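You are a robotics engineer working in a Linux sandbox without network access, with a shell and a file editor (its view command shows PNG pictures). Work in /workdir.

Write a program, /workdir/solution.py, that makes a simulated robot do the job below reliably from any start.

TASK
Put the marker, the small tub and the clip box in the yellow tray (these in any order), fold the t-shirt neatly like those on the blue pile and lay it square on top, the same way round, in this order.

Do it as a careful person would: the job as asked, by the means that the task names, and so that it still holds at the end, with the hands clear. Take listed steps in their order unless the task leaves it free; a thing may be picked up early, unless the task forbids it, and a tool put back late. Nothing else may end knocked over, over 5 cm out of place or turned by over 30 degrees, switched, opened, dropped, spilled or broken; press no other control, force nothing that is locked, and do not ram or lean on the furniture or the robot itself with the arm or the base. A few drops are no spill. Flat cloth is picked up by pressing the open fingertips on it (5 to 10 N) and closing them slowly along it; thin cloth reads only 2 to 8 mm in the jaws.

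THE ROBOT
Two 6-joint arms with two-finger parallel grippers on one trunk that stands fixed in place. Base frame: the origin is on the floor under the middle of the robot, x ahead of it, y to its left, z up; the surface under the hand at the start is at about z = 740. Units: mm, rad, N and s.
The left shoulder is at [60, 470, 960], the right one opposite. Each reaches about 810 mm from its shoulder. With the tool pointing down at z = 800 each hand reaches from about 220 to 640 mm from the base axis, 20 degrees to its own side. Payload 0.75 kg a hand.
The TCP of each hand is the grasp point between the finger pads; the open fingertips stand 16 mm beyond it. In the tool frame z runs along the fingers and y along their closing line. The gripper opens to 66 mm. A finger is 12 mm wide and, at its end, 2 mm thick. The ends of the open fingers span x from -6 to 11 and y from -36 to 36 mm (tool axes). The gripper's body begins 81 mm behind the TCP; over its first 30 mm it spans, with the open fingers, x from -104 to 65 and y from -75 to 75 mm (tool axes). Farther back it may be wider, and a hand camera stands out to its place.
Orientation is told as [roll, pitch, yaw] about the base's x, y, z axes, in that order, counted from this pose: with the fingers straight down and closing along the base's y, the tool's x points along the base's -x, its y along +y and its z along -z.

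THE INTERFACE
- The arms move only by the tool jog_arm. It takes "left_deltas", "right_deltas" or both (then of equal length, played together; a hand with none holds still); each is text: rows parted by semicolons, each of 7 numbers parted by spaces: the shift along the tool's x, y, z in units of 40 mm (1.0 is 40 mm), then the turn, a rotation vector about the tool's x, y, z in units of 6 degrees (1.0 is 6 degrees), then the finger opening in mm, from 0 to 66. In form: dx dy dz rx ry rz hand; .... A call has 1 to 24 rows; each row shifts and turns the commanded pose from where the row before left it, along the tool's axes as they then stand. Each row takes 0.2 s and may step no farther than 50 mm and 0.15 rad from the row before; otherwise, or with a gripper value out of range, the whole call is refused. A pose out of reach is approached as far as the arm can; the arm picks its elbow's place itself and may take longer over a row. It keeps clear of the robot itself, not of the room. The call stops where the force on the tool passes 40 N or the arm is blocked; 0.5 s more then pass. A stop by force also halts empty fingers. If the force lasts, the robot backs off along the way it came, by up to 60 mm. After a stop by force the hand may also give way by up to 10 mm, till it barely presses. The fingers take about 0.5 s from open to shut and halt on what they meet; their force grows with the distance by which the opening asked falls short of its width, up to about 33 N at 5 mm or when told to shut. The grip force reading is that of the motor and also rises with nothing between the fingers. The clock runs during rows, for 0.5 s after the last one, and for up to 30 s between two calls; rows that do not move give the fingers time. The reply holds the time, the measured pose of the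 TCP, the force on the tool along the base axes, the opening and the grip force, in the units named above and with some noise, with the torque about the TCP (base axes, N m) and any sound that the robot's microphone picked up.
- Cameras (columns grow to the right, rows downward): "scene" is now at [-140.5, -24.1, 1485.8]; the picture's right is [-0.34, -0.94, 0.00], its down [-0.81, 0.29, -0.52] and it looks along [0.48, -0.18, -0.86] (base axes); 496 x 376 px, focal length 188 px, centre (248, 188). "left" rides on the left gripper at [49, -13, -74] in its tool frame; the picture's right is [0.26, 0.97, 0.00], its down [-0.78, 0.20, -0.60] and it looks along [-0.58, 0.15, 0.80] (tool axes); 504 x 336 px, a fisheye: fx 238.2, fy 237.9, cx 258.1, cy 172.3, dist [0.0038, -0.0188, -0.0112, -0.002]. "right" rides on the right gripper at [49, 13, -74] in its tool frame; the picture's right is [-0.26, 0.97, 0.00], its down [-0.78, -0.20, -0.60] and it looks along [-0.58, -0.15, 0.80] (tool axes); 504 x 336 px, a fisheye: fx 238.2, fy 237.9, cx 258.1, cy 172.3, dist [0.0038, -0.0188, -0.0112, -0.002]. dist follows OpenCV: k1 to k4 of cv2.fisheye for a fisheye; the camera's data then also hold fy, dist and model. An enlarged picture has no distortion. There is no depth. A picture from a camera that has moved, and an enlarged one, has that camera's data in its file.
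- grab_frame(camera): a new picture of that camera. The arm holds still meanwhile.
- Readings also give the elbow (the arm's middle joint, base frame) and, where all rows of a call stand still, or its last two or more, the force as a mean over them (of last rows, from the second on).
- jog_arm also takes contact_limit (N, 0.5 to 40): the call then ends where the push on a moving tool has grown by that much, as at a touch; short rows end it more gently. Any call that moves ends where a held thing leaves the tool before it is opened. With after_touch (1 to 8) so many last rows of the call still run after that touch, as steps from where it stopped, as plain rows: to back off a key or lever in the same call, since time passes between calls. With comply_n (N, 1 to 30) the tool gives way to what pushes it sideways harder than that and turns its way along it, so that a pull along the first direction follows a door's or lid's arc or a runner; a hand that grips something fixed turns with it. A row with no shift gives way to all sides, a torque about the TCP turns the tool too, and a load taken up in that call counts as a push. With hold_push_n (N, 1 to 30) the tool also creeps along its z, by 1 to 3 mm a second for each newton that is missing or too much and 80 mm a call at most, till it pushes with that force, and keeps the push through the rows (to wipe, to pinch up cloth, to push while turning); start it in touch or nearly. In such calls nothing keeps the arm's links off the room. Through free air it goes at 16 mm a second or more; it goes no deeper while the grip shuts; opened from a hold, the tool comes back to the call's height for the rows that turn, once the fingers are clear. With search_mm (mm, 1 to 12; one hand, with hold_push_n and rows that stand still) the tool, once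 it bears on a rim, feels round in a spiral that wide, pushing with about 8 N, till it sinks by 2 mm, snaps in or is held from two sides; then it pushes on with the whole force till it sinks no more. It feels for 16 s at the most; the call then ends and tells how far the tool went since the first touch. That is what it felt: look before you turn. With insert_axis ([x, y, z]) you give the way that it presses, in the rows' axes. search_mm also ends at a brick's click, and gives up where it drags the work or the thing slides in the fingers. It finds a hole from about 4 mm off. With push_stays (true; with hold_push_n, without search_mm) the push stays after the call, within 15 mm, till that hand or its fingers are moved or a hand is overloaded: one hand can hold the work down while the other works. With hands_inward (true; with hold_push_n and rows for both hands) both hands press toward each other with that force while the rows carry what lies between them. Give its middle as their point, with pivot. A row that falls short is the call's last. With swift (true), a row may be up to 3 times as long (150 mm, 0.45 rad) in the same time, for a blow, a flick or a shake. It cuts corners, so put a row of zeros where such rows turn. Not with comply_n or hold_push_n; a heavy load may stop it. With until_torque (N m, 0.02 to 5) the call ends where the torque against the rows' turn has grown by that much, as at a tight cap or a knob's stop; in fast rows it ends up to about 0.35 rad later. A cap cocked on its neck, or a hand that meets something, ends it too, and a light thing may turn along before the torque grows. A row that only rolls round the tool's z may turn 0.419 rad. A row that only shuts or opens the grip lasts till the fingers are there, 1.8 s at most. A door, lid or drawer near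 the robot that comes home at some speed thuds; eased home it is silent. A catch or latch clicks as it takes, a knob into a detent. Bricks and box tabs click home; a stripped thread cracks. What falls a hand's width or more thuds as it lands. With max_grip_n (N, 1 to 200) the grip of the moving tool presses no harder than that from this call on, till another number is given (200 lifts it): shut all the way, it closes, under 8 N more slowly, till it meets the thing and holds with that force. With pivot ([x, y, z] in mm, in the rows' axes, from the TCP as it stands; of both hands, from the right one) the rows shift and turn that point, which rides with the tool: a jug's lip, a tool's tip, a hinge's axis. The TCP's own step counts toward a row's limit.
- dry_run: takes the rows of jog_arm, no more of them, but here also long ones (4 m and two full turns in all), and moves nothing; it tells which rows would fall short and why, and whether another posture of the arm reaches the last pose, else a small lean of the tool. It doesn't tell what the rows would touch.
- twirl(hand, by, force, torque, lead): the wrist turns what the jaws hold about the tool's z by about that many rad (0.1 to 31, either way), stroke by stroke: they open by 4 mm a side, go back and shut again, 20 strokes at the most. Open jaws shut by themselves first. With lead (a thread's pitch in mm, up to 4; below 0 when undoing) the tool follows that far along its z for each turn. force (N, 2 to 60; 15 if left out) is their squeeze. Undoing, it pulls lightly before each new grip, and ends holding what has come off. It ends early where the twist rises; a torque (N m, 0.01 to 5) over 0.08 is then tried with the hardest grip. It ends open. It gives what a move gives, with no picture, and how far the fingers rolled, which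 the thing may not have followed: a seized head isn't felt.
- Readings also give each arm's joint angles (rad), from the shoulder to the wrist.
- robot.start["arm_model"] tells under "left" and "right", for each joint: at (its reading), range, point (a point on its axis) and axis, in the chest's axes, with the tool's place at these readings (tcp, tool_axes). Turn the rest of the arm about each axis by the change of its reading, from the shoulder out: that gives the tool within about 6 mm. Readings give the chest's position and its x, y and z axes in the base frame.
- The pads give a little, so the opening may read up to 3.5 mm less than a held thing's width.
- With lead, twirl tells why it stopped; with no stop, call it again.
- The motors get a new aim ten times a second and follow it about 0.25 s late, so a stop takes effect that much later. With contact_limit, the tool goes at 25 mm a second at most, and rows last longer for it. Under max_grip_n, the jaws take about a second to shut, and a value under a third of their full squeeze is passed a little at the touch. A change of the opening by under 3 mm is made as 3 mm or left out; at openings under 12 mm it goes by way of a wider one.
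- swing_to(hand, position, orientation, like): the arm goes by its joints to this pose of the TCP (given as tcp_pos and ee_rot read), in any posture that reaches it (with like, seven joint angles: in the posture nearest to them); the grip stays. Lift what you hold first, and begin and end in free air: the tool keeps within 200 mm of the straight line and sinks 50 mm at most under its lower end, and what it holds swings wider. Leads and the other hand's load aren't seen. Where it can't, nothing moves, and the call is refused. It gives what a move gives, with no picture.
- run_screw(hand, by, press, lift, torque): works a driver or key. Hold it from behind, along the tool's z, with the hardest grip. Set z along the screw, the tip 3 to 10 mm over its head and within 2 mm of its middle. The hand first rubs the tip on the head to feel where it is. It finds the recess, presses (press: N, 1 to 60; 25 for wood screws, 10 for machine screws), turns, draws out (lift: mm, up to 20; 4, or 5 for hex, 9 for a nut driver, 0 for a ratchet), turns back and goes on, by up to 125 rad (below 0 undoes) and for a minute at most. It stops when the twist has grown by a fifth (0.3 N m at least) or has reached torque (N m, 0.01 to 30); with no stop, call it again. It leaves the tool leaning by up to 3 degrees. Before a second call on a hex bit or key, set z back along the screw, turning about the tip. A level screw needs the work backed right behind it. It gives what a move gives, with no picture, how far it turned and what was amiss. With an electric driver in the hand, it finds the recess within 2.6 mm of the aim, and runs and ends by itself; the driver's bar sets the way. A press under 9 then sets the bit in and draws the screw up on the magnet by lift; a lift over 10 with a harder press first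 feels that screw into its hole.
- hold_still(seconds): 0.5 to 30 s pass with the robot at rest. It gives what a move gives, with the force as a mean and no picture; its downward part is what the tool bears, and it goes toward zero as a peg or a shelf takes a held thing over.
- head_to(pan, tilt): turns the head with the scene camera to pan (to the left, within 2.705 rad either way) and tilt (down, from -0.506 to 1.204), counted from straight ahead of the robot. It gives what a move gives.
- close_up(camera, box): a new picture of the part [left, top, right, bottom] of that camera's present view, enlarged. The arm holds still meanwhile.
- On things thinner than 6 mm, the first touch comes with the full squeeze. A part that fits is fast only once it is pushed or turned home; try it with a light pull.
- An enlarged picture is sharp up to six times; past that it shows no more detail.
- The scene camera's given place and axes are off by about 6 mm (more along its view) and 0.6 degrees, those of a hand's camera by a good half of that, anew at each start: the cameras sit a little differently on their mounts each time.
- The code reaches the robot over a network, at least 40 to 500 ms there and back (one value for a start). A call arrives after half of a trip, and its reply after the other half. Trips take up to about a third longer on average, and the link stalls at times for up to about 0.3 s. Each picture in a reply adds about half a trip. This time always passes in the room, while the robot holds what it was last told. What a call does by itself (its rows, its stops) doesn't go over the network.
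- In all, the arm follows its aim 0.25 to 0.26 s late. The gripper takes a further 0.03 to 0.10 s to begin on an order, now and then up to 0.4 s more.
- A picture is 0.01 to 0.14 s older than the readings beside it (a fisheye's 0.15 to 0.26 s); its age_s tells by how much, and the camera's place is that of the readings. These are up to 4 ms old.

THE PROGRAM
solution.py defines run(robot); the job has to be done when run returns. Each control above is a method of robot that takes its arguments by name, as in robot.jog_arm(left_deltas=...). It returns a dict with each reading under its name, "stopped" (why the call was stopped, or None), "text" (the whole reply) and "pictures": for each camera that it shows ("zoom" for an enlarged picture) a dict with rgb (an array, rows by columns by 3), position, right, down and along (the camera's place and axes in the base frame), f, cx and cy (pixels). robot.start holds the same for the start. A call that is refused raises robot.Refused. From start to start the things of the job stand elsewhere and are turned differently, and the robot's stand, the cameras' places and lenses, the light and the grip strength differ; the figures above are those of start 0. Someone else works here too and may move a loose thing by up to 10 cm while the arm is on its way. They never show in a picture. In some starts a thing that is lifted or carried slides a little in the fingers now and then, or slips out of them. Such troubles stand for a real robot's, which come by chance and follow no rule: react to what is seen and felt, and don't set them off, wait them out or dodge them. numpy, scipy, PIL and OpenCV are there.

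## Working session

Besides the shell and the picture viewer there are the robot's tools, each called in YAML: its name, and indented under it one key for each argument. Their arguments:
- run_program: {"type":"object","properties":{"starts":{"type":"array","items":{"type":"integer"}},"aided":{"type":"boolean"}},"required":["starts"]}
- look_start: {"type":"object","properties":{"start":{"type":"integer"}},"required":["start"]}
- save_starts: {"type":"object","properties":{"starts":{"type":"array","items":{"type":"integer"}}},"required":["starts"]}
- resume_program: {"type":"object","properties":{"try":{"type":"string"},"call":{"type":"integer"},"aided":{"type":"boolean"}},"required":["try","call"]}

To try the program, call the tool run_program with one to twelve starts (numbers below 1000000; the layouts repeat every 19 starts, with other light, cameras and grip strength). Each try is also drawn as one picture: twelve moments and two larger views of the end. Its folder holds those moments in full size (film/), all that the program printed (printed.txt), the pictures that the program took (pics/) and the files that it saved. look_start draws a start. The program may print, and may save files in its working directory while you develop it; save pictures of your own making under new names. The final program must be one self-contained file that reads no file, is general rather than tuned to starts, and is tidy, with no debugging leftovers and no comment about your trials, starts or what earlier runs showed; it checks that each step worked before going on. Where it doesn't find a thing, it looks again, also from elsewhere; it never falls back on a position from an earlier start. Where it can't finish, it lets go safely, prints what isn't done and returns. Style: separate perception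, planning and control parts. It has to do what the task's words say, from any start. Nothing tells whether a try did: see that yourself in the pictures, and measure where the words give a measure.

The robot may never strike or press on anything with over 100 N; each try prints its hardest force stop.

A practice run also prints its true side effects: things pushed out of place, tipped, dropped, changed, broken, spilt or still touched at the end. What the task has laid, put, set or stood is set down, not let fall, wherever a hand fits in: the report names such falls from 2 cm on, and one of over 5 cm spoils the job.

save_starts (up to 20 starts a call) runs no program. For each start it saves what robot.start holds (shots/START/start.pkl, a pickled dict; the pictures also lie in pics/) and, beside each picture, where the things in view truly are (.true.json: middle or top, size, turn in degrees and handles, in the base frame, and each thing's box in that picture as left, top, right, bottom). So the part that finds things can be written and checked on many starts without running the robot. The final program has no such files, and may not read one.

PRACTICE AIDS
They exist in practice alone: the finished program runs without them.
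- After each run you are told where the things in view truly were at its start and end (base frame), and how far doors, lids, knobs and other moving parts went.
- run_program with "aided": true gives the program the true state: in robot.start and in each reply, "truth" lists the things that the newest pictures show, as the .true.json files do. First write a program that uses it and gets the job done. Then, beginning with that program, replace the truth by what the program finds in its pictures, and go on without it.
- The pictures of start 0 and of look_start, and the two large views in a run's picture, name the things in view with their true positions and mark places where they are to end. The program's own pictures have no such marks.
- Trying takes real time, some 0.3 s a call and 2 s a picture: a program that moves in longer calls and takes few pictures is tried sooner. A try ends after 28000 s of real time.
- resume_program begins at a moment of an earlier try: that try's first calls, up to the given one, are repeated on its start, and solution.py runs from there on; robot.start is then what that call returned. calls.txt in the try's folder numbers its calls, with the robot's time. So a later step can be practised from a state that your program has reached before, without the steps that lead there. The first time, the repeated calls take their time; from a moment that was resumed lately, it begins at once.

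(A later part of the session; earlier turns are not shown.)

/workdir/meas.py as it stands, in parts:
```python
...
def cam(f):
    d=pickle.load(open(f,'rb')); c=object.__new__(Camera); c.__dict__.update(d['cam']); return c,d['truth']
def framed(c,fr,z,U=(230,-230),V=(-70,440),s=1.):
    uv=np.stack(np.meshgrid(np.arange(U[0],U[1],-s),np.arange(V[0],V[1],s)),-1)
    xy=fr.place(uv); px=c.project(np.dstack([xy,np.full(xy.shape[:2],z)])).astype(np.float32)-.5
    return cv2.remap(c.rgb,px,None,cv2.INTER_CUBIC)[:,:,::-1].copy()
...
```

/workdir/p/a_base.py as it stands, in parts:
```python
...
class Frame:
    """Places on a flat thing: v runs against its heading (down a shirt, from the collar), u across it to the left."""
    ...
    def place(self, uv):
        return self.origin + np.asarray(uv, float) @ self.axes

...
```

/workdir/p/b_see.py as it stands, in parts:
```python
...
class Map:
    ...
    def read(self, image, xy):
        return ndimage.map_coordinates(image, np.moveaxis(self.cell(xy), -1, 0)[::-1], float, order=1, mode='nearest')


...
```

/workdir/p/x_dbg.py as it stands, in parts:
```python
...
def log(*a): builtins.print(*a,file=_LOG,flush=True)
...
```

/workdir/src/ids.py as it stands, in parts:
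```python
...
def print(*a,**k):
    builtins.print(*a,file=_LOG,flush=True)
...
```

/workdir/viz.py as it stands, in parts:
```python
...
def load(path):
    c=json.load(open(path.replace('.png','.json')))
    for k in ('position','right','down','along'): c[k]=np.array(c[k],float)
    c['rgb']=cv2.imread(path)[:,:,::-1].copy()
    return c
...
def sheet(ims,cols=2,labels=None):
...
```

```bash
cd /workdir; python3 - <<'E'
import pickle,glob
d=pickle.load(open('runs/020_start6/m02_pile.pkl','rb'))
for t in d['truth']: print(t)
import json
for f in sorted(glob.glob('shots/0/pics/*scene*.true.json')): print(open(f).read()[:3000])
E
grep -n -A12 'Folding.pinch' runs/020_start6/log.txt | tail -30 | cut -c1-260
```

```text
{'name': 'marker', 'centre': [409.0, 189.0, 754.0], 'size': [120.0, 20.0, 20.0], 'yaw': -91.0, 'tilt': 0, 'foot_top_z': [744.0, 764.0]}
{'name': 'yellow tray', 'top': [368.0, 190.0, 744.0], 'size': [210.0, 140.0], 'yaw': -90.0}
{'name': 'small tub', 'centre': [342.0, 245.0, 767.0], 'size': [52.0, 52.0, 47.0], 'yaw': -91.0, 'tilt': 0, 'foot_top_z': [744.0, 791.0]}
{'name': 'clip box', 'centre': [344.0, 146.0, 758.0], 'size': [70.0, 45.0, 28.0], 'yaw': -90.0, 'tilt': 0, 'foot_top_z': [744.0, 772.0]}
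{'name': 'work t-shirt', 'centre': [543.0, -171.0, 757.0], 'corners': [[378.0, -31.0, 749.0], [291.0, -436.0, 742.0], [769.0, -450.0, 742.0], [664.0, 1.0, 742.0]], 'top_z': 820.0, 'own_corners': [[769.0, -450.0, 742.0], [291.0, -436.0, 742.0], [457.0, 14.0, 743.0], [637.0, -1.0, 741.0]], 'lies_open': 0.49, 'neck': [566.0, -48.0, 776.0]}
{"time_s": 0.0, "things": [{"name": "marker", "centre": [644.0, 165.0, 750.0], "size": [120.0, 20.0, 20.0], "yaw": -50.0, "tilt": 0, "foot_top_z": [740.0, 760.0], "box": [156, 143, 174, 161]}, {"name": "yellow tray", "top": [347.0, 167.0, 744.0], "size": [210.0, 140.0], "yaw": -89.0}, {"name": "small tub", "centre": [491.0, 227.0, 763.0], "size": [52.0, 52.0, 47.0], "yaw": -79.0, "tilt": 0, "foot_top_z": [740.0, 787.0], "box": [146, 169, 162, 183]}, {"name": "clip box", "centre": [515.0, 84.0, 754.0], "size": [70.0, 45.0, 28.0], "yaw": -105.0, "tilt": 0, "foot_top_z": [740.0, 768.0], "box": [176, 159, 192, 171]}, {"name": "work t-shirt", "centre": [543.0, -171.0, 757.0], "corners": [[378.0, -31.0, 749.0], [291.0, -436.0, 742.0], [769.0, -450.0, 742.0], [664.0, 1.0, 742.0]], "top_z": 820.0, "own_corners": [[769.0, -450.0, 742.0], [291.0, -436.0, 742.0], [457.0, 14.0, 743.0], [637.0, -1.0, 741.0]], "lies_open": 0.49, "neck": [566.0, -48.0, 776.0], "box": [193, 111, 300, 180]}, {"name": "yellow tray", "centre": [347.0, 167.0, 755.0], "size": [220.0, 150.0, 30.0], "yaw": -89.0, "tilt": 0, "foot_top_z": [740.0, 770.0], "box": [144, 176, 201, 222]}]}
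125-  #130 t=142.4 r=392 n=23 {} L[300. 338. 845.] e[-0. -9.  5.] a[-2. -0.  0.] F[  0. -12.   1.] w5.1 R[ 294. -176.  846.] e[-6. 11.  6.] a[ 1. -0.  0.] F[ 0. 11.  1.] w3.2 
126-  #131 t=146.1 r=449 n=14 {} L[679. 320. 778.] e[ -6. -18.   3.] a[-2.  0. -1.] F[ 2. -5.  2.] w4.8 R[ 669. -164.  763.] e[-8. 13.  3.] a[0. 1. 1.] F[1. 6. 2.] w3.2 
--
134:## Folding.pinch ({left:([609.5  83.6], 0.4), right:([242.7  32.4], 10.4)}, {left:2.8, right:2.8}) call 136 t 151.2 real 484
135-  #137 t=153.8 r=486 n=6 {'swift': True} L[607.  89. 870.] e[-3.  5. -0.] a[-0.  1. -0.] F[-6.  6. -0.] w55.7 R[248.  26. 870.] e[ 5. -7. -0.] a[-1.  0.  0.] F[-2. -6. -0.] w56.3 
136-  #138 t=155.1 r=487 n=3 {} L[609.  87. 773.] e[-0.  3.  5.] a[-1.  1.  0.] F[ 2. -1.  1.] w55.7 R[246.  30. 772.] e[ 4. -3.  4.] a[-1. -0.  0.] F[1. 1. 2.] w56.3 
137-  #139 t=155.9 r=488 n=1 {} L[607.  86. 761.] e[-3.  3. -7.] a[1. 0. 0.] F[-6.  6.  3.] w55.7 R[243.  32. 767.] e[ 1. -0. -1.] a[-0. -0.  0.] F[1. 0. 2.] w56.3 
138-  #140 t=156.8 r=489 n=1 {} L[611.  81. 769.] e[ 1. -3.  1.] a[-0. -0. -0.] F[-8.  8.  2.] w55.7 
139-  #141 t=157.8 r=493 n=2 {} L[610.  82. 747.] e[ 1. -2.  5.] a[-0. -0. -0.] F[-7.  7.  6.] w55.7 R[242.  33. 743.] e[-0.  0.  1.] a[-0. -0.  0.] F[ 0. -1.  8.] w56.3 
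140-  #142 t=159.0 r=505 n=3 {'hold_push_n': 10, 'insert_axis': [0.31730465623779447, -2.0706823039658174e-19, 0.9483236547061993]} L[614.  78. 747.] e[ 4. -5.  5.] a[-0. -1. -0.] F[-8.  7.  9.] w55.7 R[243.  34. 743.] e[0. 1. 1.] a[ 0. -0. -0.] F[ 2.  1. 17.]
141-  #143 t=164.8 r=578 n=2 {'max_grip_n': 200, 'hold_push_n': 10, 'insert_axis': [0.31730465623779447, -2.0706823039658174e-19, 0.9483236547061993]} L[620.  76. 746.] e[ 6. -3. -0.] a[-1. -2. -1.] F[-8.  8. 12.] w7.4 R[239.  35. 726.] e[ -4.   1. -17.] a[ 1.
142-  #144 t=166.7 r=598 n=4 {} L[609.  83. 763.] e[-11.   8. -38.] a[ 1.  2. -0.] F[ 5. -5. -4.] w3.2 R[231.  23. 753.] e[ -8. -11. -29.] a[-2.  1. -0.] F[ 1.  2. -4.] w0.0 
143-  #147 t=169.9 r=623 n=2 {} R[234.  24. 760.] e[ -5. -10. -21.] a[-2.  1.  0.] F[-0. -2. -2.] w61.8 
144-  #148 t=170.7 r=629 n=1 {} R[239.  27. 760.] e[-3. -5. -8.] a[-1.  0.  0.] F[ 2.  5. -1.] w61.8 
145-  #149 t=171.5 r=636 n=1 {} R[242.  27. 759.] e[-1. -6. -9.] a[-1.  0.  0.] F[-0. -1. -2.] w61.8 
146-  #150 t=172.3 r=646 n=1 {} R[245.  34. 767.] e[ 2.  2. -1.] a[ 0. -0. -0.] F[ 0. -2. -1.] w61.8 
--
201:## Folding.pinch ({left:([571.9  95.3], -181.4), right:([342.  100.8], 10.6)}, {left:2.6, right:5.0}, {right:[18.  -0.4]}) call 195 t 231.0 real 997
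202-  #196 t=234.3 r=999 n=8 {'swift': True} L[570.  97. 867.] e[-2.  2. -3.] a[-1.  1.  1.] F[-9.  6. -1.] w56.0 R[338.  98. 869.] e[-4. -3. -1.] a[-1. -0. -0.] F[-2. -8. -1.] w56.0 
203-  #197 t=235.5 r=1002 n=3 {} L[570.  97. 772.] e[-2.  2.  4.] a[-1.  0. -0.] F[ 1. -2.  2.] w56.0 R[338. 100. 771.] e[-4. -1.  3.] a[-0. -0.  0.] F[1. 2. 2.] w56.0 
204-  #198 t=236.4 r=1010 n=1 {} L[570.  98. 762.] e[-2.  2. -6.] a[ 0.  0. -0.] F[-8.  7.  1.] w56.0 R[341.  98. 763.] e[-1. -3. -5.] a[-1. -0.  0.] F[-3. -9.  1.] w56.0 
205-  #199 t=237.2 r=1019 n=1 {} L[573.  95. 767.] e[ 1.  0. -1.] a[0. 0. 0.] F[-8.  6.  1.] w56.0 R[342.  99. 764.] e[ 0. -2. -4.] a[-0.  0. -0.] F[-2. -5.  1.] w56.0 
206-  #200 t=238.3 r=1038 n=2 {} L[573.  95. 745.] e[ 1. -0.  3.] a[0. 0. 0.] F[-5.  4.  3.] w56.0 R[344. 102. 751.] e[2. 1. 9.] a[ 1. -0.  0.] F[-4. -7.  7.] w56.0 
207-  #201 t=239.5 r=1061 n=3 {'hold_push_n': 10, 'insert_axis': [0.06540312919391209, 1.1525547027144672e-17, 0.9978589226858253]} L[577.  92. 744.] e[ 5. -3.  2.] a[-0. -0.  0.] F[-9.  7.  9.] w56.0 R[346. 105. 751.] e[4. 5. 9.] a[ 1. -1. -0.] F[-4. -9. 10.]
208-  #202 t=242.2 r=1143 n=2 {'max_grip_n': 200, 'hold_push_n': 10, 'insert_axis': [0.06540312919391209, 1.1525547027144672e-17, 0.9978589226858253]} L[583.  90. 743.] e[ 7. -3. -0.] a[-1. -1.  0.] F[-7.  5. 13.] w4.5 R[351. 108. 751.] e[5. 3. 0.] a[ 2. -1. -
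209-  #203 t=243.6 r=1179 n=4 {} L[573.  99. 760.] e[-10.   9. -39.] a[2. 2. 0.] F[ 1. -1. -3.] w4.5 R[347.  97. 763.] e[ -3. -12. -43.] a[-2.  1. -0.] F[ 0.  0. -3.] w7.0 
210-=> pinch {left:([571.9  95.3], -181.4), right:([342.  100.8], 10.6)}
211-  #207 t=252.7 r=1324 n=31 {} L[ 296.  -11. 1310.] e[ 8.  3. -1.] a[ 1. -1.  1.] F[2. 1. 0.] w3.8 R[ 516.  -53. 1302.] e[-1. 10. -9.] a[1. 1. 0.] F[1. 4. 5.] w6.4 
212-  #208 t=254.0 r=1334 n=3 {} L[ 296.  -13. 1309.] e[ 9.  1. -2.] a[ 1. -1.  1.] F[3. 1. 1.] w3.8 R[ 517.  -53. 1301.] e[  0.  10. -10.] a[1. 1. 0.] F[1. 4. 5.] w6.4 
213-  #210 t=261.1 r=1431 n=29 {} L[289.   5. 795.] e[ -2.   6. -16.] a[2. 0. 0.] F[ 5. -8. -1.] w3.5 R[515. -54. 807.] e[-4. -3. -4.] a[ 0.  1. -0.] F[-9. -7.  2.] w5.1 
```

```bash
cd /workdir; python3 - <<'E'
import pickle,glob
d=pickle.load(open('runs/020_start6/m13_final.pkl','rb')) if glob.glob('runs/020_start6/m13_final.pkl') else None
for f in sorted(glob.glob('runs/020_start6/m*_pile.pkl'))[1:3]:
    for t in pickle.load(open(f,'rb'))['truth']: print(t)
E
grep -h -A1 -E '^(=> pinch|=> shake_out|=> see_folded)' runs/020_start*/log.txt | grep -v '^--' | cut -c1-200 | head -90
```

```text
{'name': 'marker', 'centre': [766.0, 498.0, 754.0], 'size': [120.0, 20.0, 20.0], 'yaw': -1.0, 'tilt': 0, 'foot_top_z': [744.0, 764.0]}
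{'name': 'yellow tray', 'top': [767.0, 457.0, 744.0], 'size': [210.0, 140.0], 'yaw': 0.0}
{'name': 'small tub', 'centre': [715.0, 429.0, 767.0], 'size': [52.0, 52.0, 47.0], 'yaw': -1.0, 'tilt': 0, 'foot_top_z': [744.0, 791.0]}
{'name': 'clip box', 'centre': [810.0, 434.0, 758.0], 'size': [70.0, 45.0, 28.0], 'yaw': 1.0, 'tilt': 0, 'foot_top_z': [744.0, 772.0]}
{'name': 'work t-shirt', 'centre': [434.0, 227.0, 748.0], 'corners': [[314.0, 483.0, 754.0], [346.0, -62.0, 742.0], [591.0, 13.0, 744.0], [580.0, 453.0, 756.0]], 'top_z': 780.0, 'own_corners': [[383.0, 49.0, 742.0], [383.0, 382.0, 741.0], [314.0, 470.0, 754.0], [336.0, -37.0, 746.0]], 'lies_open': 0.48, 'neck': [242.0, 223.0, 741.0]}
{'name': 'marker', 'centre': [766.0, 498.0, 754.0], 'size': [120.0, 20.0, 20.0], 'yaw': -1.0, 'tilt': 0, 'foot_top_z': [744.0, 764.0]}
{'name': 'yellow tray', 'top': [767.0, 457.0, 744.0], 'size': [210.0, 140.0], 'yaw': 0.0}
{'name': 'small tub', 'centre': [715.0, 429.0, 767.0], 'size': [52.0, 52.0, 47.0], 'yaw': -1.0, 'tilt': 0, 'foot_top_z': [744.0, 791.0]}
{'name': 'clip box', 'centre': [810.0, 434.0, 758.0], 'size': [70.0, 45.0, 28.0], 'yaw': 1.0, 'tilt': 0, 'foot_top_z': [744.0, 772.0]}
{'name': 'work t-shirt', 'centre': [434.0, 229.0, 749.0], 'corners': [[314.0, 483.0, 754.0], [306.0, 20.0, 764.0], [591.0, 13.0, 744.0], [580.0, 453.0, 756.0]], 'top_z': 780.0, 'own_corners': [[386.0, 53.0, 744.0], [383.0, 382.0, 741.0], [314.0, 470.0, 754.0], [336.0, 21.0, 767.0]], 'lies_open': 0.46, 'neck': [241.0, 223.0, 741.0]}
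{'name': 'folded blue t-shirt', 'centre': [422.0, -165.0, 769.0], 'size': [286.0, 372.0, 20.0], 'yaw': -109.0, 'tilt': 0, 'foot_top_z': [760.0, 779.0]}
{'name': 'folded blue t-shirt', 'centre': [437.0, -164.0, 749.0], 'size': [286.0, 372.0, 20.0], 'yaw': -111.0, 'tilt': 0, 'foot_top_z': [736.0, 762.0]}
=> pinch {left:([420.  -18.8], -30.0), right:([ 328.8 -403.8], -30.0)}
  #224 t=246.7 r=508 n=9 {'swift': True} L[ 491.  156. 1386.] e[ 11. -31. -34.] a[ 1.  3. -3.] F[  6. -15.   5.] w5.1 R[ 492. -324. 1400.] e[ 12.  23. -20.] a[0. 3. 3.] F[ 4. 12.  4.] w3.2 
=> shake_out F(439,463;94.0)
## Folding.fold_across (F(439,463;94.0)) call 231 t 260.7 real 660
=> pinch {left:([643.5 118.3], -1.0), right:([273.3 108.1], 9.0)}
  #242 t=285.2 r=885 n=24 {} L[ 247.  411. 1178.] e[ 7.  0. -2.] a[-1. -0. -1.] F[ 2. -0.  1.] w2.9 R[ 244.   45. 1175.] e[ 4.  6. -5.] a[-0. -0.  0.] F[2. 4. 2.] w4.4 
=> see_folded (F(235,217;182.4), 365.0)
=> fold_across None
=> see_folded (F(235,219;182.2), 366.0)
## Folding.pinch ({left:([573.6 108.5], -177.8), right:([347.8 100. ], 14.2)}, {left:2.6, right:5.0}, {right:[18.   0.7]}) call 269 t 325.4 real 1154
=> pinch {left:([573.6 108.5], -177.8), right:([347.8 100. ], 14.2)}
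  #281 t=349.5 r=1419 n=31 {} L[ 302.  -17. 1310.] e[ 7.  2. -1.] a[ 1. -1.  0.] F[3. 0. 1.] w3.2 R[ 518.  -63. 1300.] e[ -1.  11. -11.] a[1. 2. 1.] F[-7. -2. -6.] w4.2 
=> pinch {left:([420.  -17.5], -35.0), right:([ 327.5 -401.2], -15.0)}
  #130 t=175.7 r=385 n=10 {'swift': True} L[ 492.  176. 1406.] e[0. 0. 0.] a[0. 0. 0.] F[ 2. -1.  3.] w0.0 R[ 497. -342. 1407.] e[0. 0. 0.] a[0. 0. 0.] F[1. 1. 0.] w4.1 stopped in row 10 (left hand): 
=> pinch {left:([422.5 -18.8], -40.0), right:([ 333.8 -402.5], -25.0)}
  #131 t=178.0 r=407 n=10 {'swift': True} L[ 488.  156. 1388.] e[  8. -31. -32.] a[ 1.  4. -3.] F[  1. -12.  -1.] w5.7 R[ 494. -322. 1396.] e[ 14.  25. -24.] a[0. 4. 3.] F[ 1. 10. -2.] w3.3 
=> shake_out F(398,445;98.3)
## Folding.fold_across (F(398,445;98.3)) call 138 t 193.1 real 576
=> pinch {left:([630.4 101.1], -1.7), right:([262.   63.6], 8.3)}
  #149 t=220.5 r=796 n=24 {} L[ 244.  409. 1177.] e[ 4. -2. -3.] a[-0. -0. -0.] F[2. 0. 2.] w3.9 R[ 244.   46. 1167.] e[  4.   6. -13.] a[-1.  0.  0.] F[2. 4. 1.] w4.2 
=> see_folded (F(201,170;188.5), 398.0)
=> fold_across None
=> see_folded (F(199,178;186.7), 399.0)
## Folding.pinch ({left:([577.9  98.8], -173.3), right:([347.5  71.5], 18.7)}, {left:2.6, right:5.0}, {right:[17.9  2.1]}) call 176 t 265.6 real 1016
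=> pinch {left:([577.9  98.8], -173.3), right:([347.5  71.5], 18.7)}
  #188 t=292.7 r=1408 n=32 {} L[ 283.  -28. 1307.] e[ 7. -0. -4.] a[ 1. -1.  1.] F[-1.  7. -8.] w3.3 R[ 512.  -51. 1300.] e[  2.   9. -11.] a[0. 2. 1.] F[-6. -2. -5.] w7.2 
=> pinch {left:([420.  -18.8], -50.0), right:([ 328.8 -403.8], -15.0)}
  #130 t=193.2 r=458 n=10 {'swift': True} L[ 489.  169. 1394.] e[  9. -18. -26.] a[ 1.  3. -2.] F[ 4. -7.  4.] w3.7 R[ 489. -340. 1406.] e[  9.   7. -14.] a[-0.  2.  1.] F[4. 5. 7.] w3.7 
=> shake_out F(358,401;102.5)
## Folding.fold_across (F(358,401;102.5)) call 137 t 209.7 real 641
=> pinch {left:([611.   90.2], 2.5), right:([246.3  25.6], 12.5)}
  #158 t=256.6 r=1059 n=24 {} L[ 246.  408. 1176.] e[ 6. -2. -4.] a[-0.  1. -0.] F[ 2. -1.  1.] w3.9 R[ 242.   48. 1169.] e[  2.   8. -11.] a[ 0. -0.  0.] F[0. 6. 4.] w4.1 
=> see_folded (F(239,201;183.9), 371.0)
=> fold_across None
=> see_folded (F(238,202;183.7), 371.0)
## Folding.pinch ({left:([584.7 101.3], -176.3), right:([354.2  86.3], 15.7)}, {left:2.6, right:5.0}, {right:[18.   1.2]}) call 185 t 304.2 real 1365
=> pinch {left:([584.7 101.3], -176.3), right:([354.2  86.3], 15.7)}
  #197 t=332.4 r=1583 n=31 {} L[ 303.  -30. 1307.] e[ 9.  2. -4.] a[ 1. -1. -0.] F[ 4.  1. -2.] w5.5 R[ 517.  -80. 1336.] e[-9. -7. 25.] a[3. 0. 1.] F[-1.  4.  4.] w4.8 
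=> pinch {left:([422.5 -18.8], -40.0), right:([ 331.2 -405. ], -25.0)}
  #151 t=174.2 r=424 n=9 {'swift': True} L[ 489.  162. 1389.] e[  9. -25. -31.] a[ 2.  3. -2.] F[-0. -9. -3.] w6.3 R[ 493. -329. 1398.] e[ 13.  18. -22.] a[-0.  4.  2.] F[ 1.  8. -2.] w4.5 
=> shake_out F(394,435;96.8)
## Folding.fold_across (F(394,435;96.8)) call 158 t 188.7 real 584
=> pinch {left:([615.8  93.2], 1.8), right:([246.5  65.5], 6.8)}
  #181 t=227.1 r=923 n=24 {} L[ 246.  409. 1178.] e[ 6. -1. -2.] a[-0. -0. -1.] F[ 3. -2.  2.] w3.2 R[ 245.   46. 1169.] e[  5.   6. -11.] a[ 1. -1. -0.] F[1. 4. 2.] w6.0 
=> see_folded (F(239,188;187.4), 371.0)
=> fold_across None
=> see_folded (F(239,189;187.0), 370.0)
## Folding.pinch ({left:([589.2 108. ], -173.0), right:([372.8  81.6], 19.0)}, {left:2.6, right:5.0}, {right:[17.9  2.2]}) call 219 t 274.6 real 1209
=> pinch {left:([589.2 108. ], -173.0), right:([372.8  81.6], 19.0)}
  #231 t=297.3 r=1454 n=31 {} L[ 302.  -19. 1310.] e[ 7.  1. -1.] a[ 1. -0.  1.] F[ 2.  2. -1.] w4.6 R[ 517.  -54. 1299.] e[  4.  10. -12.] a[0. 2. 0.] F[-1.  2.  2.] w5.0 
=> pinch {left:([420. -15.], -40.0), right:([ 328.8 -401.2], -15.0)}
  #155 t=196.3 r=419 n=10 {'swift': True} L[ 489.  155. 1392.] e[  9. -32. -28.] a[ 2.  3. -3.] F[  6. -15.   6.] w5.1 R[ 498. -323. 1401.] e[ 18.  24. -19.] a[-0.  4.  3.] F[ 0. 10. -3.] w3.2 
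=> shake_out F(424,451;93.9)
## Folding.fold_across (F(424,451;93.9)) call 162 t 210.5 real 607
=> pinch {left:([629.3  89.5], -1.1), right:([259.   80.5], 3.9)}
  #173 t=235.6 r=823 n=24 {} L[ 245.  409. 1178.] e[ 5. -1. -2.] a[-0. -0. -0.] F[ 3. -1.  3.] w3.6 R[ 245.   44. 1168.] e[  5.   4. -12.] a[-1.  0. -0.] F[-1. -4. -6.] w3.2 
=> see_folded (F(229,218;182.8), 376.0)
=> fold_across None
=> see_folded (F(229,218;182.8), 376.0)
## Folding.pinch ({left:([578.4 112.1], -177.2), right:([369.6 102. ], 14.8)}, {left:2.6, right:5.0}, {right:[18.   0.9]}) call 211 t 287.0 real 1059
=> pinch {left:([578.4 112.1], -177.2), right:([369.6 102. ], 14.8)}
  #223 t=311.6 r=1405 n=31 {} L[ 302.  -16. 1308.] e[ 9.  2. -3.] a[ 1. -1.  1.] F[ 4. -1.  1.] w5.6 R[ 503.  -47. 1294.] e[  2.  16. -17.] a[0. 2. 1.] F[-5. -0. -3.] w5.8 
=> pinch {left:([420. -15.], -50.0), right:([ 325.  -402.5], -30.0)}
  #156 t=174.1 r=304 n=10 {'swift': True} L[ 490.  154. 1390.] e[ 10. -33. -30.] a[ 1.  3. -3.] F[  0. -11.  -4.] w5.6 R[ 492. -326. 1395.] e[ 12.  21. -25.] a[0. 4. 3.] F[ 1. 12. -4.] w2.8 
=> shake_out F(431,449;92.7)
## Folding.fold_across (F(431,449;92.7)) call 163 t 188.2 real 492
=> pinch {left:([628.   91.8], -2.3), right:([257.7  90.2], 2.7)}
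  #176 t=211.5 r=716 n=25 {} L[ 245.  411. 1179.] e[ 5.  0. -1.] a[ 0.  1. -1.] F[ 4. -0.  4.] w3.4 R[ 240.   41. 1184.] e[0. 1. 4.] a[0. 0. 0.] F[2. 7. 3.] w3.1 
=> see_folded (F(233,223;180.9), 372.0)
=> fold_across None
=> pinch {left:([422.5 -16.2], -35.0), right:([ 330.  -398.8], -30.0)}
  #125 t=132.6 r=312 n=10 {'swift': True} L[ 488.  155. 1385.] e[  8. -32. -35.] a[ 2.  3. -3.] F[ -1. -11.  -3.] w4.9 R[ 490. -325. 1399.] e[ 10.  22. -21.] a[0. 4. 3.] F[ 5. 12.  6.] w3.9 
=> shake_out F(462,459;91.9)
## Folding.fold_across (F(462,459;91.9)) call 132 t 146.9 real 474
=> pinch {left:([653.8  91.2], -13.1), right:([283.5  95.1], 1.9)}
  #142 t=167.7 r=656 n=24 {} L[ 246.  409. 1175.] e[ 6. -1. -5.] a[-1.  0. -0.] F[ 3. -1.  2.] w2.9 R[ 243.   46. 1171.] e[ 3.  6. -9.] a[-1.  1. -0.] F[1. 4. 1.] w3.6 
=> see_folded (F(204,195;185.3), 400.0)
=> fold_across None
=> see_folded (F(204,200;184.7), 400.0)
## Folding.pinch ({left:([580.8 107.2], -175.3), right:([348.6  88.3], 16.7)}, {left:2.6, right:5.0}, {right:[17.9  1.5]}) call 169 t 199.7 real 830
=> pinch {left:([580.8 107.2], -175.3), right:([348.6  88.3], 16.7)}
  #179 t=223.2 r=1149 n=31 {} L[ 289.  -23. 1308.] e[ 8.  2. -3.] a[ 0. -1.  0.] F[ 2.  1. -1.] w3.6 R[ 519.  -61. 1291.] e[  5.  14. -20.] a[-1.  2.  1.] F[5. 7. 7.] w5.8 
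=> pinch {left:([422.5 -18.8], -35.0), right:([ 330.  -402.5], -30.0)}
  #171 t=222.6 r=428 n=10 {'swift': True} L[ 490.  155. 1394.] e[ 10. -32. -26.] a[ 1.  3. -3.] F[  3. -14.  -0.] w5.7 R[ 497. -324. 1401.] e[ 17.  23. -19.] a[0. 3. 3.] F[ 7. 13.  8.] w4.0 
=> shake_out F(421,448;97.3)
## Folding.fold_across (F(421,448;97.3)) call 178 t 238.1 real 610
=> pinch {left:([644.6 115.5], 2.3), right:([275.5  84.5], 7.3)}
  #189 t=259.8 r=790 n=24 {} L[ 245.  411. 1177.] e[ 5.  1. -3.] a[-0. -1. -1.] F[ 2. -0.  3.] w3.4 R[ 246.   47. 1163.] e[  6.   7. -17.] a[-2.  1. -0.] F[ 3. 10.  5.] w3.4 
=> see_folded (F(239,216;182.3), 370.0)
=> fold_across None
```

```bash
cd /workdir; cat > tmp/chroma.py <<'E'
import sys; sys.path.insert(0,'.')
from meas import *
ds=sorted(glob.glob(f'runs/020*'),key=lambda d:int(re.findall(r'start(\d+)',d)[0]))
ims=[];lab=[]
for d in ds:
    s=re.findall(r'start(\d+)',d)[0]
    f=glob.glob(d+'/m*_final.pkl')
    if not f: continue
    c,T=cam(f[-1])
    last=[x for x in sorted(glob.glob(d+'/m*_pile.pkl')) if x<f[-1]][-1]
    c0,T0=cam(last)
    p=max([t for t in T0 if t['name'].startswith('folded')],key=lambda t:t['centre'][2])
    fr=Frame(p['centre'][:2],p['yaw']+90); fr=Frame(fr.place((0,-186)),fr.angle)
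    row=[]
    for cc in (c0,c):
        im=framed(cc,fr,785,U=(-30,-190),V=(-20,420)).astype(np.float32)
        b,g,r=np.moveaxis(cv2.GaussianBlur(im,(0,0),1.5),-1,0)
        ch=np.log((b+2)/(g+2))
        print(s,'b/g',np.median(ch[250:330,20:60]).round(3),'b/r',np.median(np.log(b/r)[250:330,20:60]).round(3),'rgb',np.median(im[250:330,20:60].reshape(-1,3),0)[::-1])
        row+= [np.clip(im*1.5,0,255).astype(np.uint8), cv2.applyColorMap(np.clip((ch-0.2)*500,0,255).astype(np.uint8),cv2.COLORMAP_JET)]
    ims.append(np.hstack(row)); lab.append(s)
cv2.imwrite('tmp/a.png',sheet(ims,3,lab))
E
python3 tmp/chroma.py
```

```text
0 b/g 0.336 b/r 0.768 rgb [ 56.  86. 120.]
0 b/g 0.305 b/r 0.674 rgb [ 63.  90. 122.]
3 b/g 0.424 b/r 0.902 rgb [40. 64. 99.]
3 b/g 0.349 b/r 0.683 rgb [48. 66. 94.]
6 b/g 0.396 b/r 0.83 rgb [42. 65. 96.]
6 b/g 0.347 b/r 0.698 rgb [ 50.  70. 100.]
9 b/g 0.362 b/r 0.771 rgb [ 52.  77. 112.]
9 b/g 0.32 b/r 0.651 rgb [ 58.  81. 112.]
11 b/g 0.336 b/r 0.786 rgb [41. 63. 89.]
11 b/g 0.291 b/r 0.648 rgb [46. 65. 88.]
12 b/g 0.392 b/r 0.834 rgb [41. 63. 94.]
12 b/g 0.348 b/r 0.691 rgb [47. 66. 93.]
13 b/g 0.401 b/r 0.939 rgb [33. 56. 84.]
13 b/g 0.34 b/r 0.759 rgb [37. 56. 79.]
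16 b/g 0.404 b/r 0.892 rgb [41. 65. 99.]
16 b/g 0.357 b/r 0.748 rgb [46. 68. 98.]
```

View /workdir/tmp/a.png

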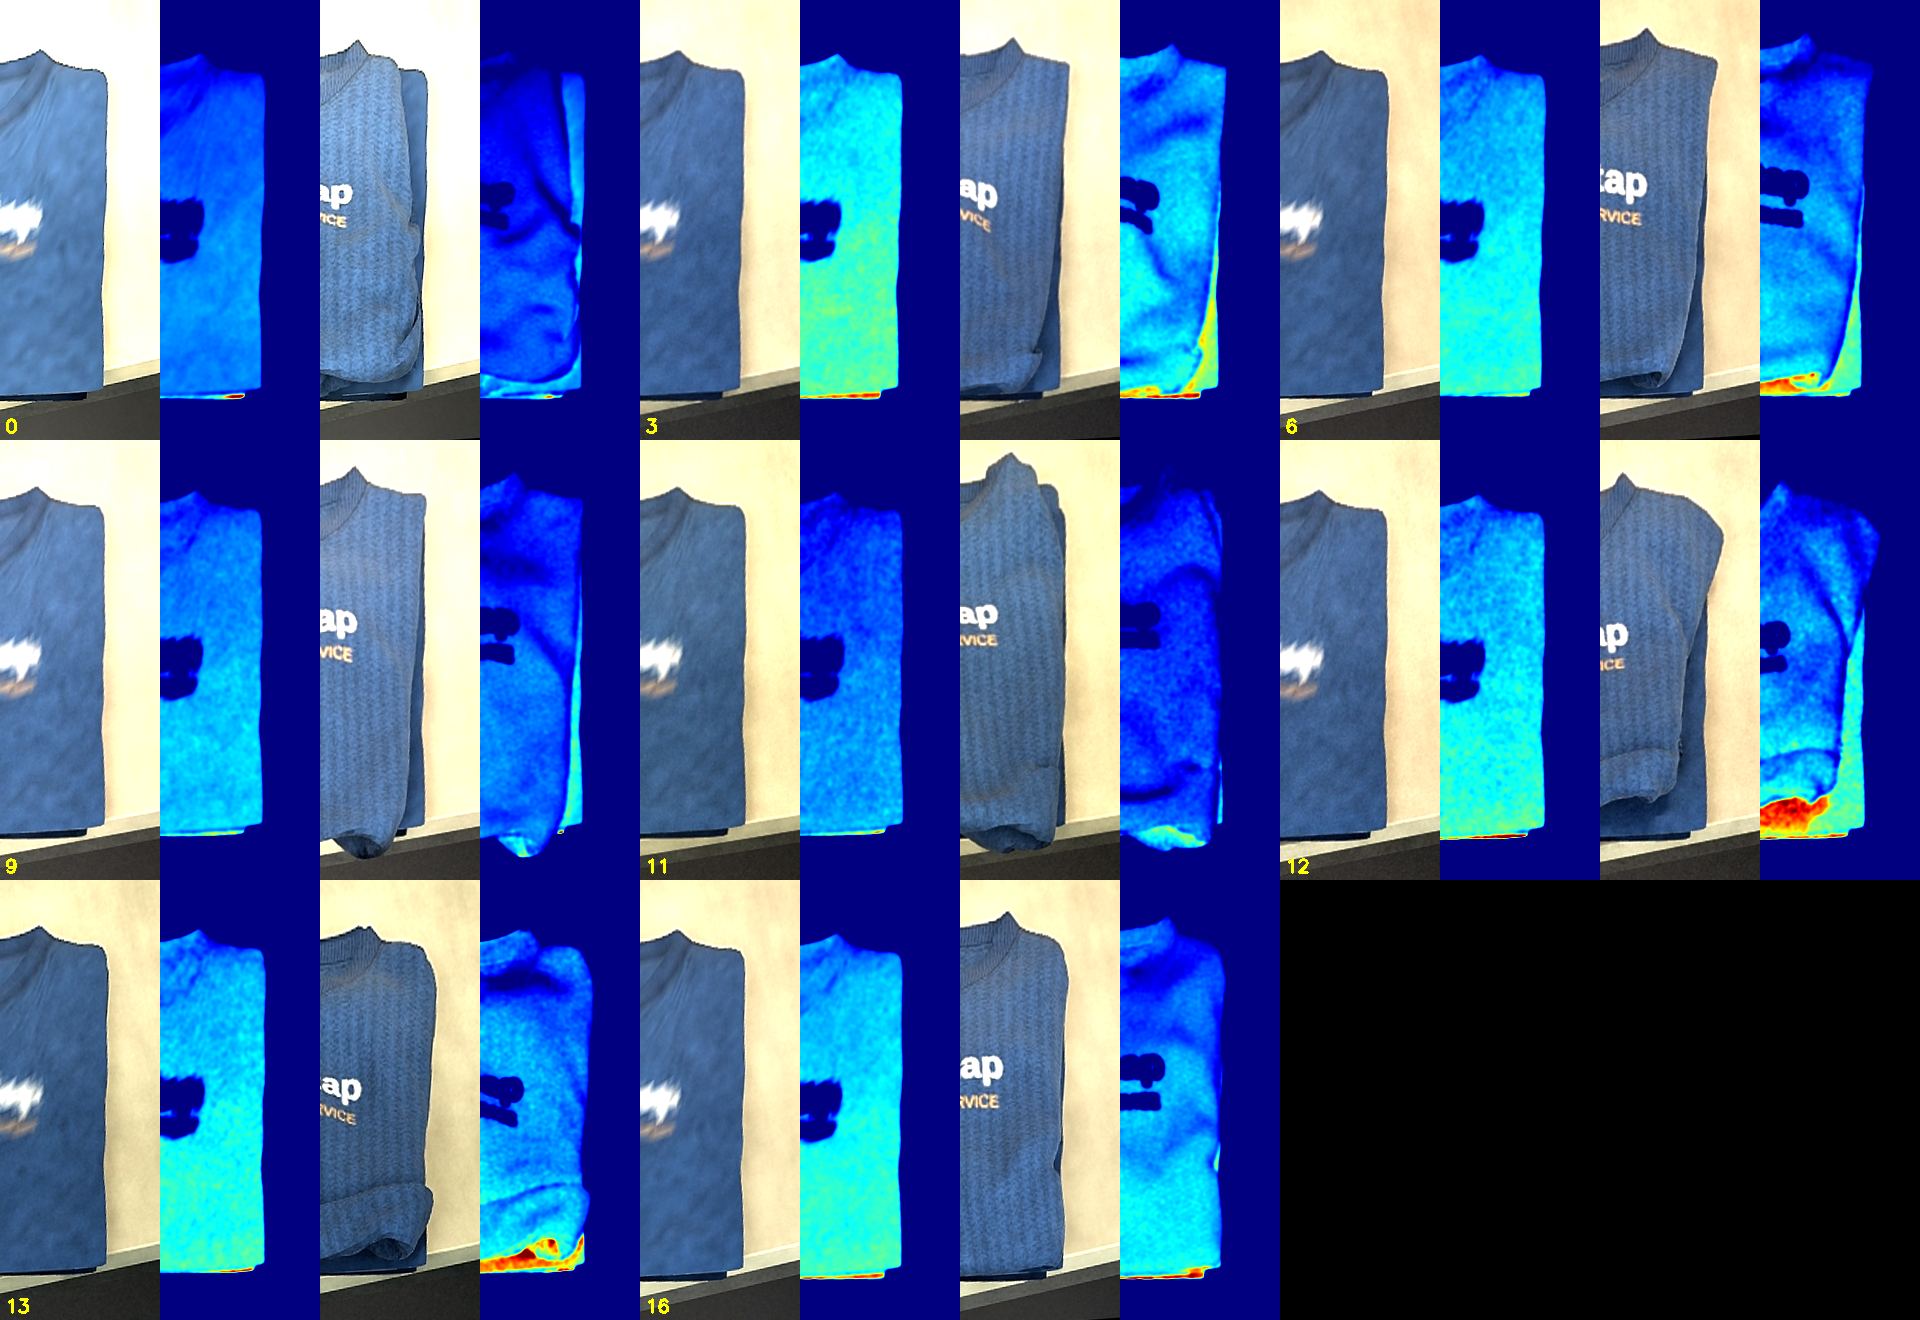

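```bash
cd /workdir; cat tmp/heap.py; python3 tmp/heap.py; grep -h 'stopped in' runs/020_start10/log.txt | cut -c1-400; ls old/x old/p019; grep -n 'def shake\|def spread' -A28 old/p019/*.py | head -80
```

```text
import sys; sys.path.insert(0,'.')
from meas import *
def ascam(l):
    c=object.__new__(Camera); c.__dict__.update(l['cam']); return c
g=Map((350,700),(-200,80),0.4)
L=pickle.load(open('runs/020_start4/m03_see.pkl','rb'))
im=g.view([ascam(l) for l in L],748)[:,:,::-1].copy()
im=np.clip(im*1.6,0,255).astype(np.uint8)
for x in range(400,700,50): r=int((700-x)/.4); cv2.line(im,(0,r),(20,r),(0,0,255),1); cv2.putText(im,str(x),(0,r-2),0,.5,(0,0,255),1)
for y in range(-150,80,50): r=int((80-y)/.4); cv2.line(im,(r,0),(r,20),(0,0,255),1); cv2.putText(im,str(y),(r+2,14),0,.5,(0,0,255),1)
for p,yaw,col in (((420,-8),-50,(0,255,0)),((421,-18),-30,(0,0,255))):
    for s in (-1,1): cv2.circle(im,tuple(int(v) for v in g.cell(vec(*p)+s*28*toward(yaw+90))),5,col,-1)
for p in ((457,14),(637,0),(566,-48)): cv2.circle(im,tuple(int(v) for v in g.cell(vec(*p))),4,(0,255,255),-1)
cv2.imwrite('tmp/b.png',im)
  #130 t=175.7 r=385 n=10 {'swift': True} L[ 492.  176. 1406.] e[0. 0. 0.] a[0. 0. 0.] F[ 2. -1.  3.] w0.0 R[ 497. -342. 1407.] e[0. 0. 0.] a[0. 0. 0.] F[1. 1. 0.] w4.1 stopped in row 10 (left hand): the held thing left the tool; the commanded pose is now the measured one
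old/p019:
a_base.py
b2_cloth.py
b_see.py
c2_shirt.py
c_plan.py
d_ctl.py
x1.py
x2.py
x3.py
x4.py
x5.py
x6.py
x_dbg.py
x_lib.py
x_res.py

old/x:
x1.py
x2.py
x3.py
x4.py
x5.py
x6.py
x_dbg.py
x_lib.py
x_res.py
old/p019/x4.py:6:def spread(b):
old/p019/x4.py-7-    pinch(b,{LEFT:((420,-8),-50),RIGHT:((334,-403),-23)},hover=35,least=1.5)
old/p019/x4.py-8-    sp=535; y0=-80
old/p019/x4.py-9-    p=two([(480,680)],y0,sp); p[LEFT].insert(0,(vec(430,40,950),-50)); p[RIGHT].insert(0,(vec(350,-400,950),0))
old/p019/x4.py-10-    b.move(p,speed=400)
old/p019/x4.py-11-    b.move(two([(300,560),(205,540),(215,260),(300,100)],y0,sp))
old/p019/x4.py-12-    b.move(pair([(740,180,100,720,-335,70),(750,180,35,742,-335,20)]))
old/p019/x4.py-13-    letgo(b); b.park(); return cloth(b,'B1')
old/p019/x4.py-14-def edge_along(grid,img,frame,us,vs):
old/p019/x4.py-15-    """first v at which bare table turns into cloth"""
old/p019/x4.py-16-    blue,bare=is_blue(img),is_table(img); out=[]
old/p019/x4.py-17-    for u in us:
old/p019/x4.py-18-        cells=grid.cell(frame.place(np.c_[np.full(len(vs),u),vs]))[:,::-1].T
old/p019/x4.py-19-        B,T=(ndimage.map_coordinates(m.astype(float),cells,order=0)>0.5 for m in (blue,bare))
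old/p019/x4.py-20-        k=np.argmax(B)
old/p019/x4.py-21-        if B.any() and k>8 and T[max(k-25,0):k].any() and B[k:k+6].all(): out.append((u,vs[k]))
old/p019/x4.py-22-    return np.array(out)
old/p019/x4.py-23-def run(robot):
old/p019/x4.py-24-    b=Body(robot); k=resume(b,robot)
old/p019/x4.py-25-    if k is None:
old/p019/x4.py-26-        k=STARTS.index(start_id(robot))
old/p019/x4.py-27-        log('cal',b.calibrate(),time.time()-_T0); c=b.calibration
old/p019/x4.py-28-        save('cal',(c.scene,c.arm,c.mount))
old/p019/x4.py-29-        stage1(b); b.park(); note(b,'ready'); c=spread(b)
old/p019/x4.py-30-    else: c=cloth(b,'B1')
old/p019/x4.py-31-    U=190; mode=k%3
old/p019/x4.py-32-    log('VARIANT',U,mode)
old/p019/x4.py-33-    neck=find(c,NECK,range(75,136,3))
old/p019/x4.py-34-    V=17+(U-86)*45/120+8
--
old/p019/x6.py:6:def spread(b,shift):
old/p019/x6.py-7-    pinch(b,{LEFT:((420,-8),-50),RIGHT:((334,-403),-23)},hover=35,least=1.5)
old/p019/x6.py-8-    sp=535; y0=-80+shift[1]
old/p019/x6.py-9-    p=two([(480,680)],-80,sp); p[LEFT].insert(0,(vec(430,40,950),-50)); p[RIGHT].insert(0,(vec(350,-400,950),0))
old/p019/x6.py-10-    b.move(p,speed=400)
old/p019/x6.py-11-    b.move(two([(300,560),(205,540),(215,260),(300,100)],y0,sp))
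old/p019/x6.py-12-    b.move(pair([np.add(r,[*shift,0]*2) for r in [(740,180,100,720,-335,70),(750,180,35,742,-335,20)]]))
old/p019/x6.py-13-    letgo(b); b.park(); return cloth(b,'B1')
old/p019/x6.py-14-def edge_along(grid,img,frame,us,vs):
old/p019/x6.py-15-    """first v at which bare table turns into cloth"""
old/p019/x6.py-16-    blue,bare=is_blue(img),is_table(img); out=[]
old/p019/x6.py-17-    for u in us:
old/p019/x6.py-18-        cells=grid.cell(frame.place(np.c_[np.full(len(vs),u),vs]))[:,::-1].T
old/p019/x6.py-19-        B,T=(ndimage.map_coordinates(m.astype(float),cells,order=0)>0.5 for m in (blue,bare))
old/p019/x6.py-20-        k=np.argmax(B)
old/p019/x6.py-21-        if B.any() and k>8 and T[max(k-25,0):k].any() and B[k:k+6].all(): out.append((u,vs[k]))
old/p019/x6.py-22-    return np.array(out)
old/p019/x6.py-23-def cross_shoulders(b,c):
old/p019/x6.py-24-    U=190
old/p019/x6.py-25-    neck=find(c,NECK,range(75,136,3))
old/p019/x6.py-26-    V=17+(U-86)*45/120+8
old/p019/x6.py-27-    sign={LEFT:-1,RIGHT:1}
old/p019/x6.py-28-    P={h:neck.place((sign[h]*U,V)) for h in HANDS}
old/p019/x6.py-29-    yaw={h:reach_yaw(h,P[h],neck.angle-90+22*sign[h]) for h in HANDS}
old/p019/x6.py-30-    pinch(b,{h:(P[h],yaw[h]) for h in HANDS},least=1.2)
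old/p019/x6.py-31-    def go(rows,half=U,**o):
old/p019/x6.py-32-        b.move({h:[(at(Frame(c,ang).place((sign[h]*half,0)),z),ang-neck.angle+yaw[h],-toward(ang)*pitch) for c,ang,z,pitch in rows] for h in HANDS},**o)
old/p019/x6.py-33-    hang=SHIRT_LENGTH-V+45
old/p019/x6.py-34-    F=Frame((250,55+U),180); P=lambda v:F.place((0,v))
```

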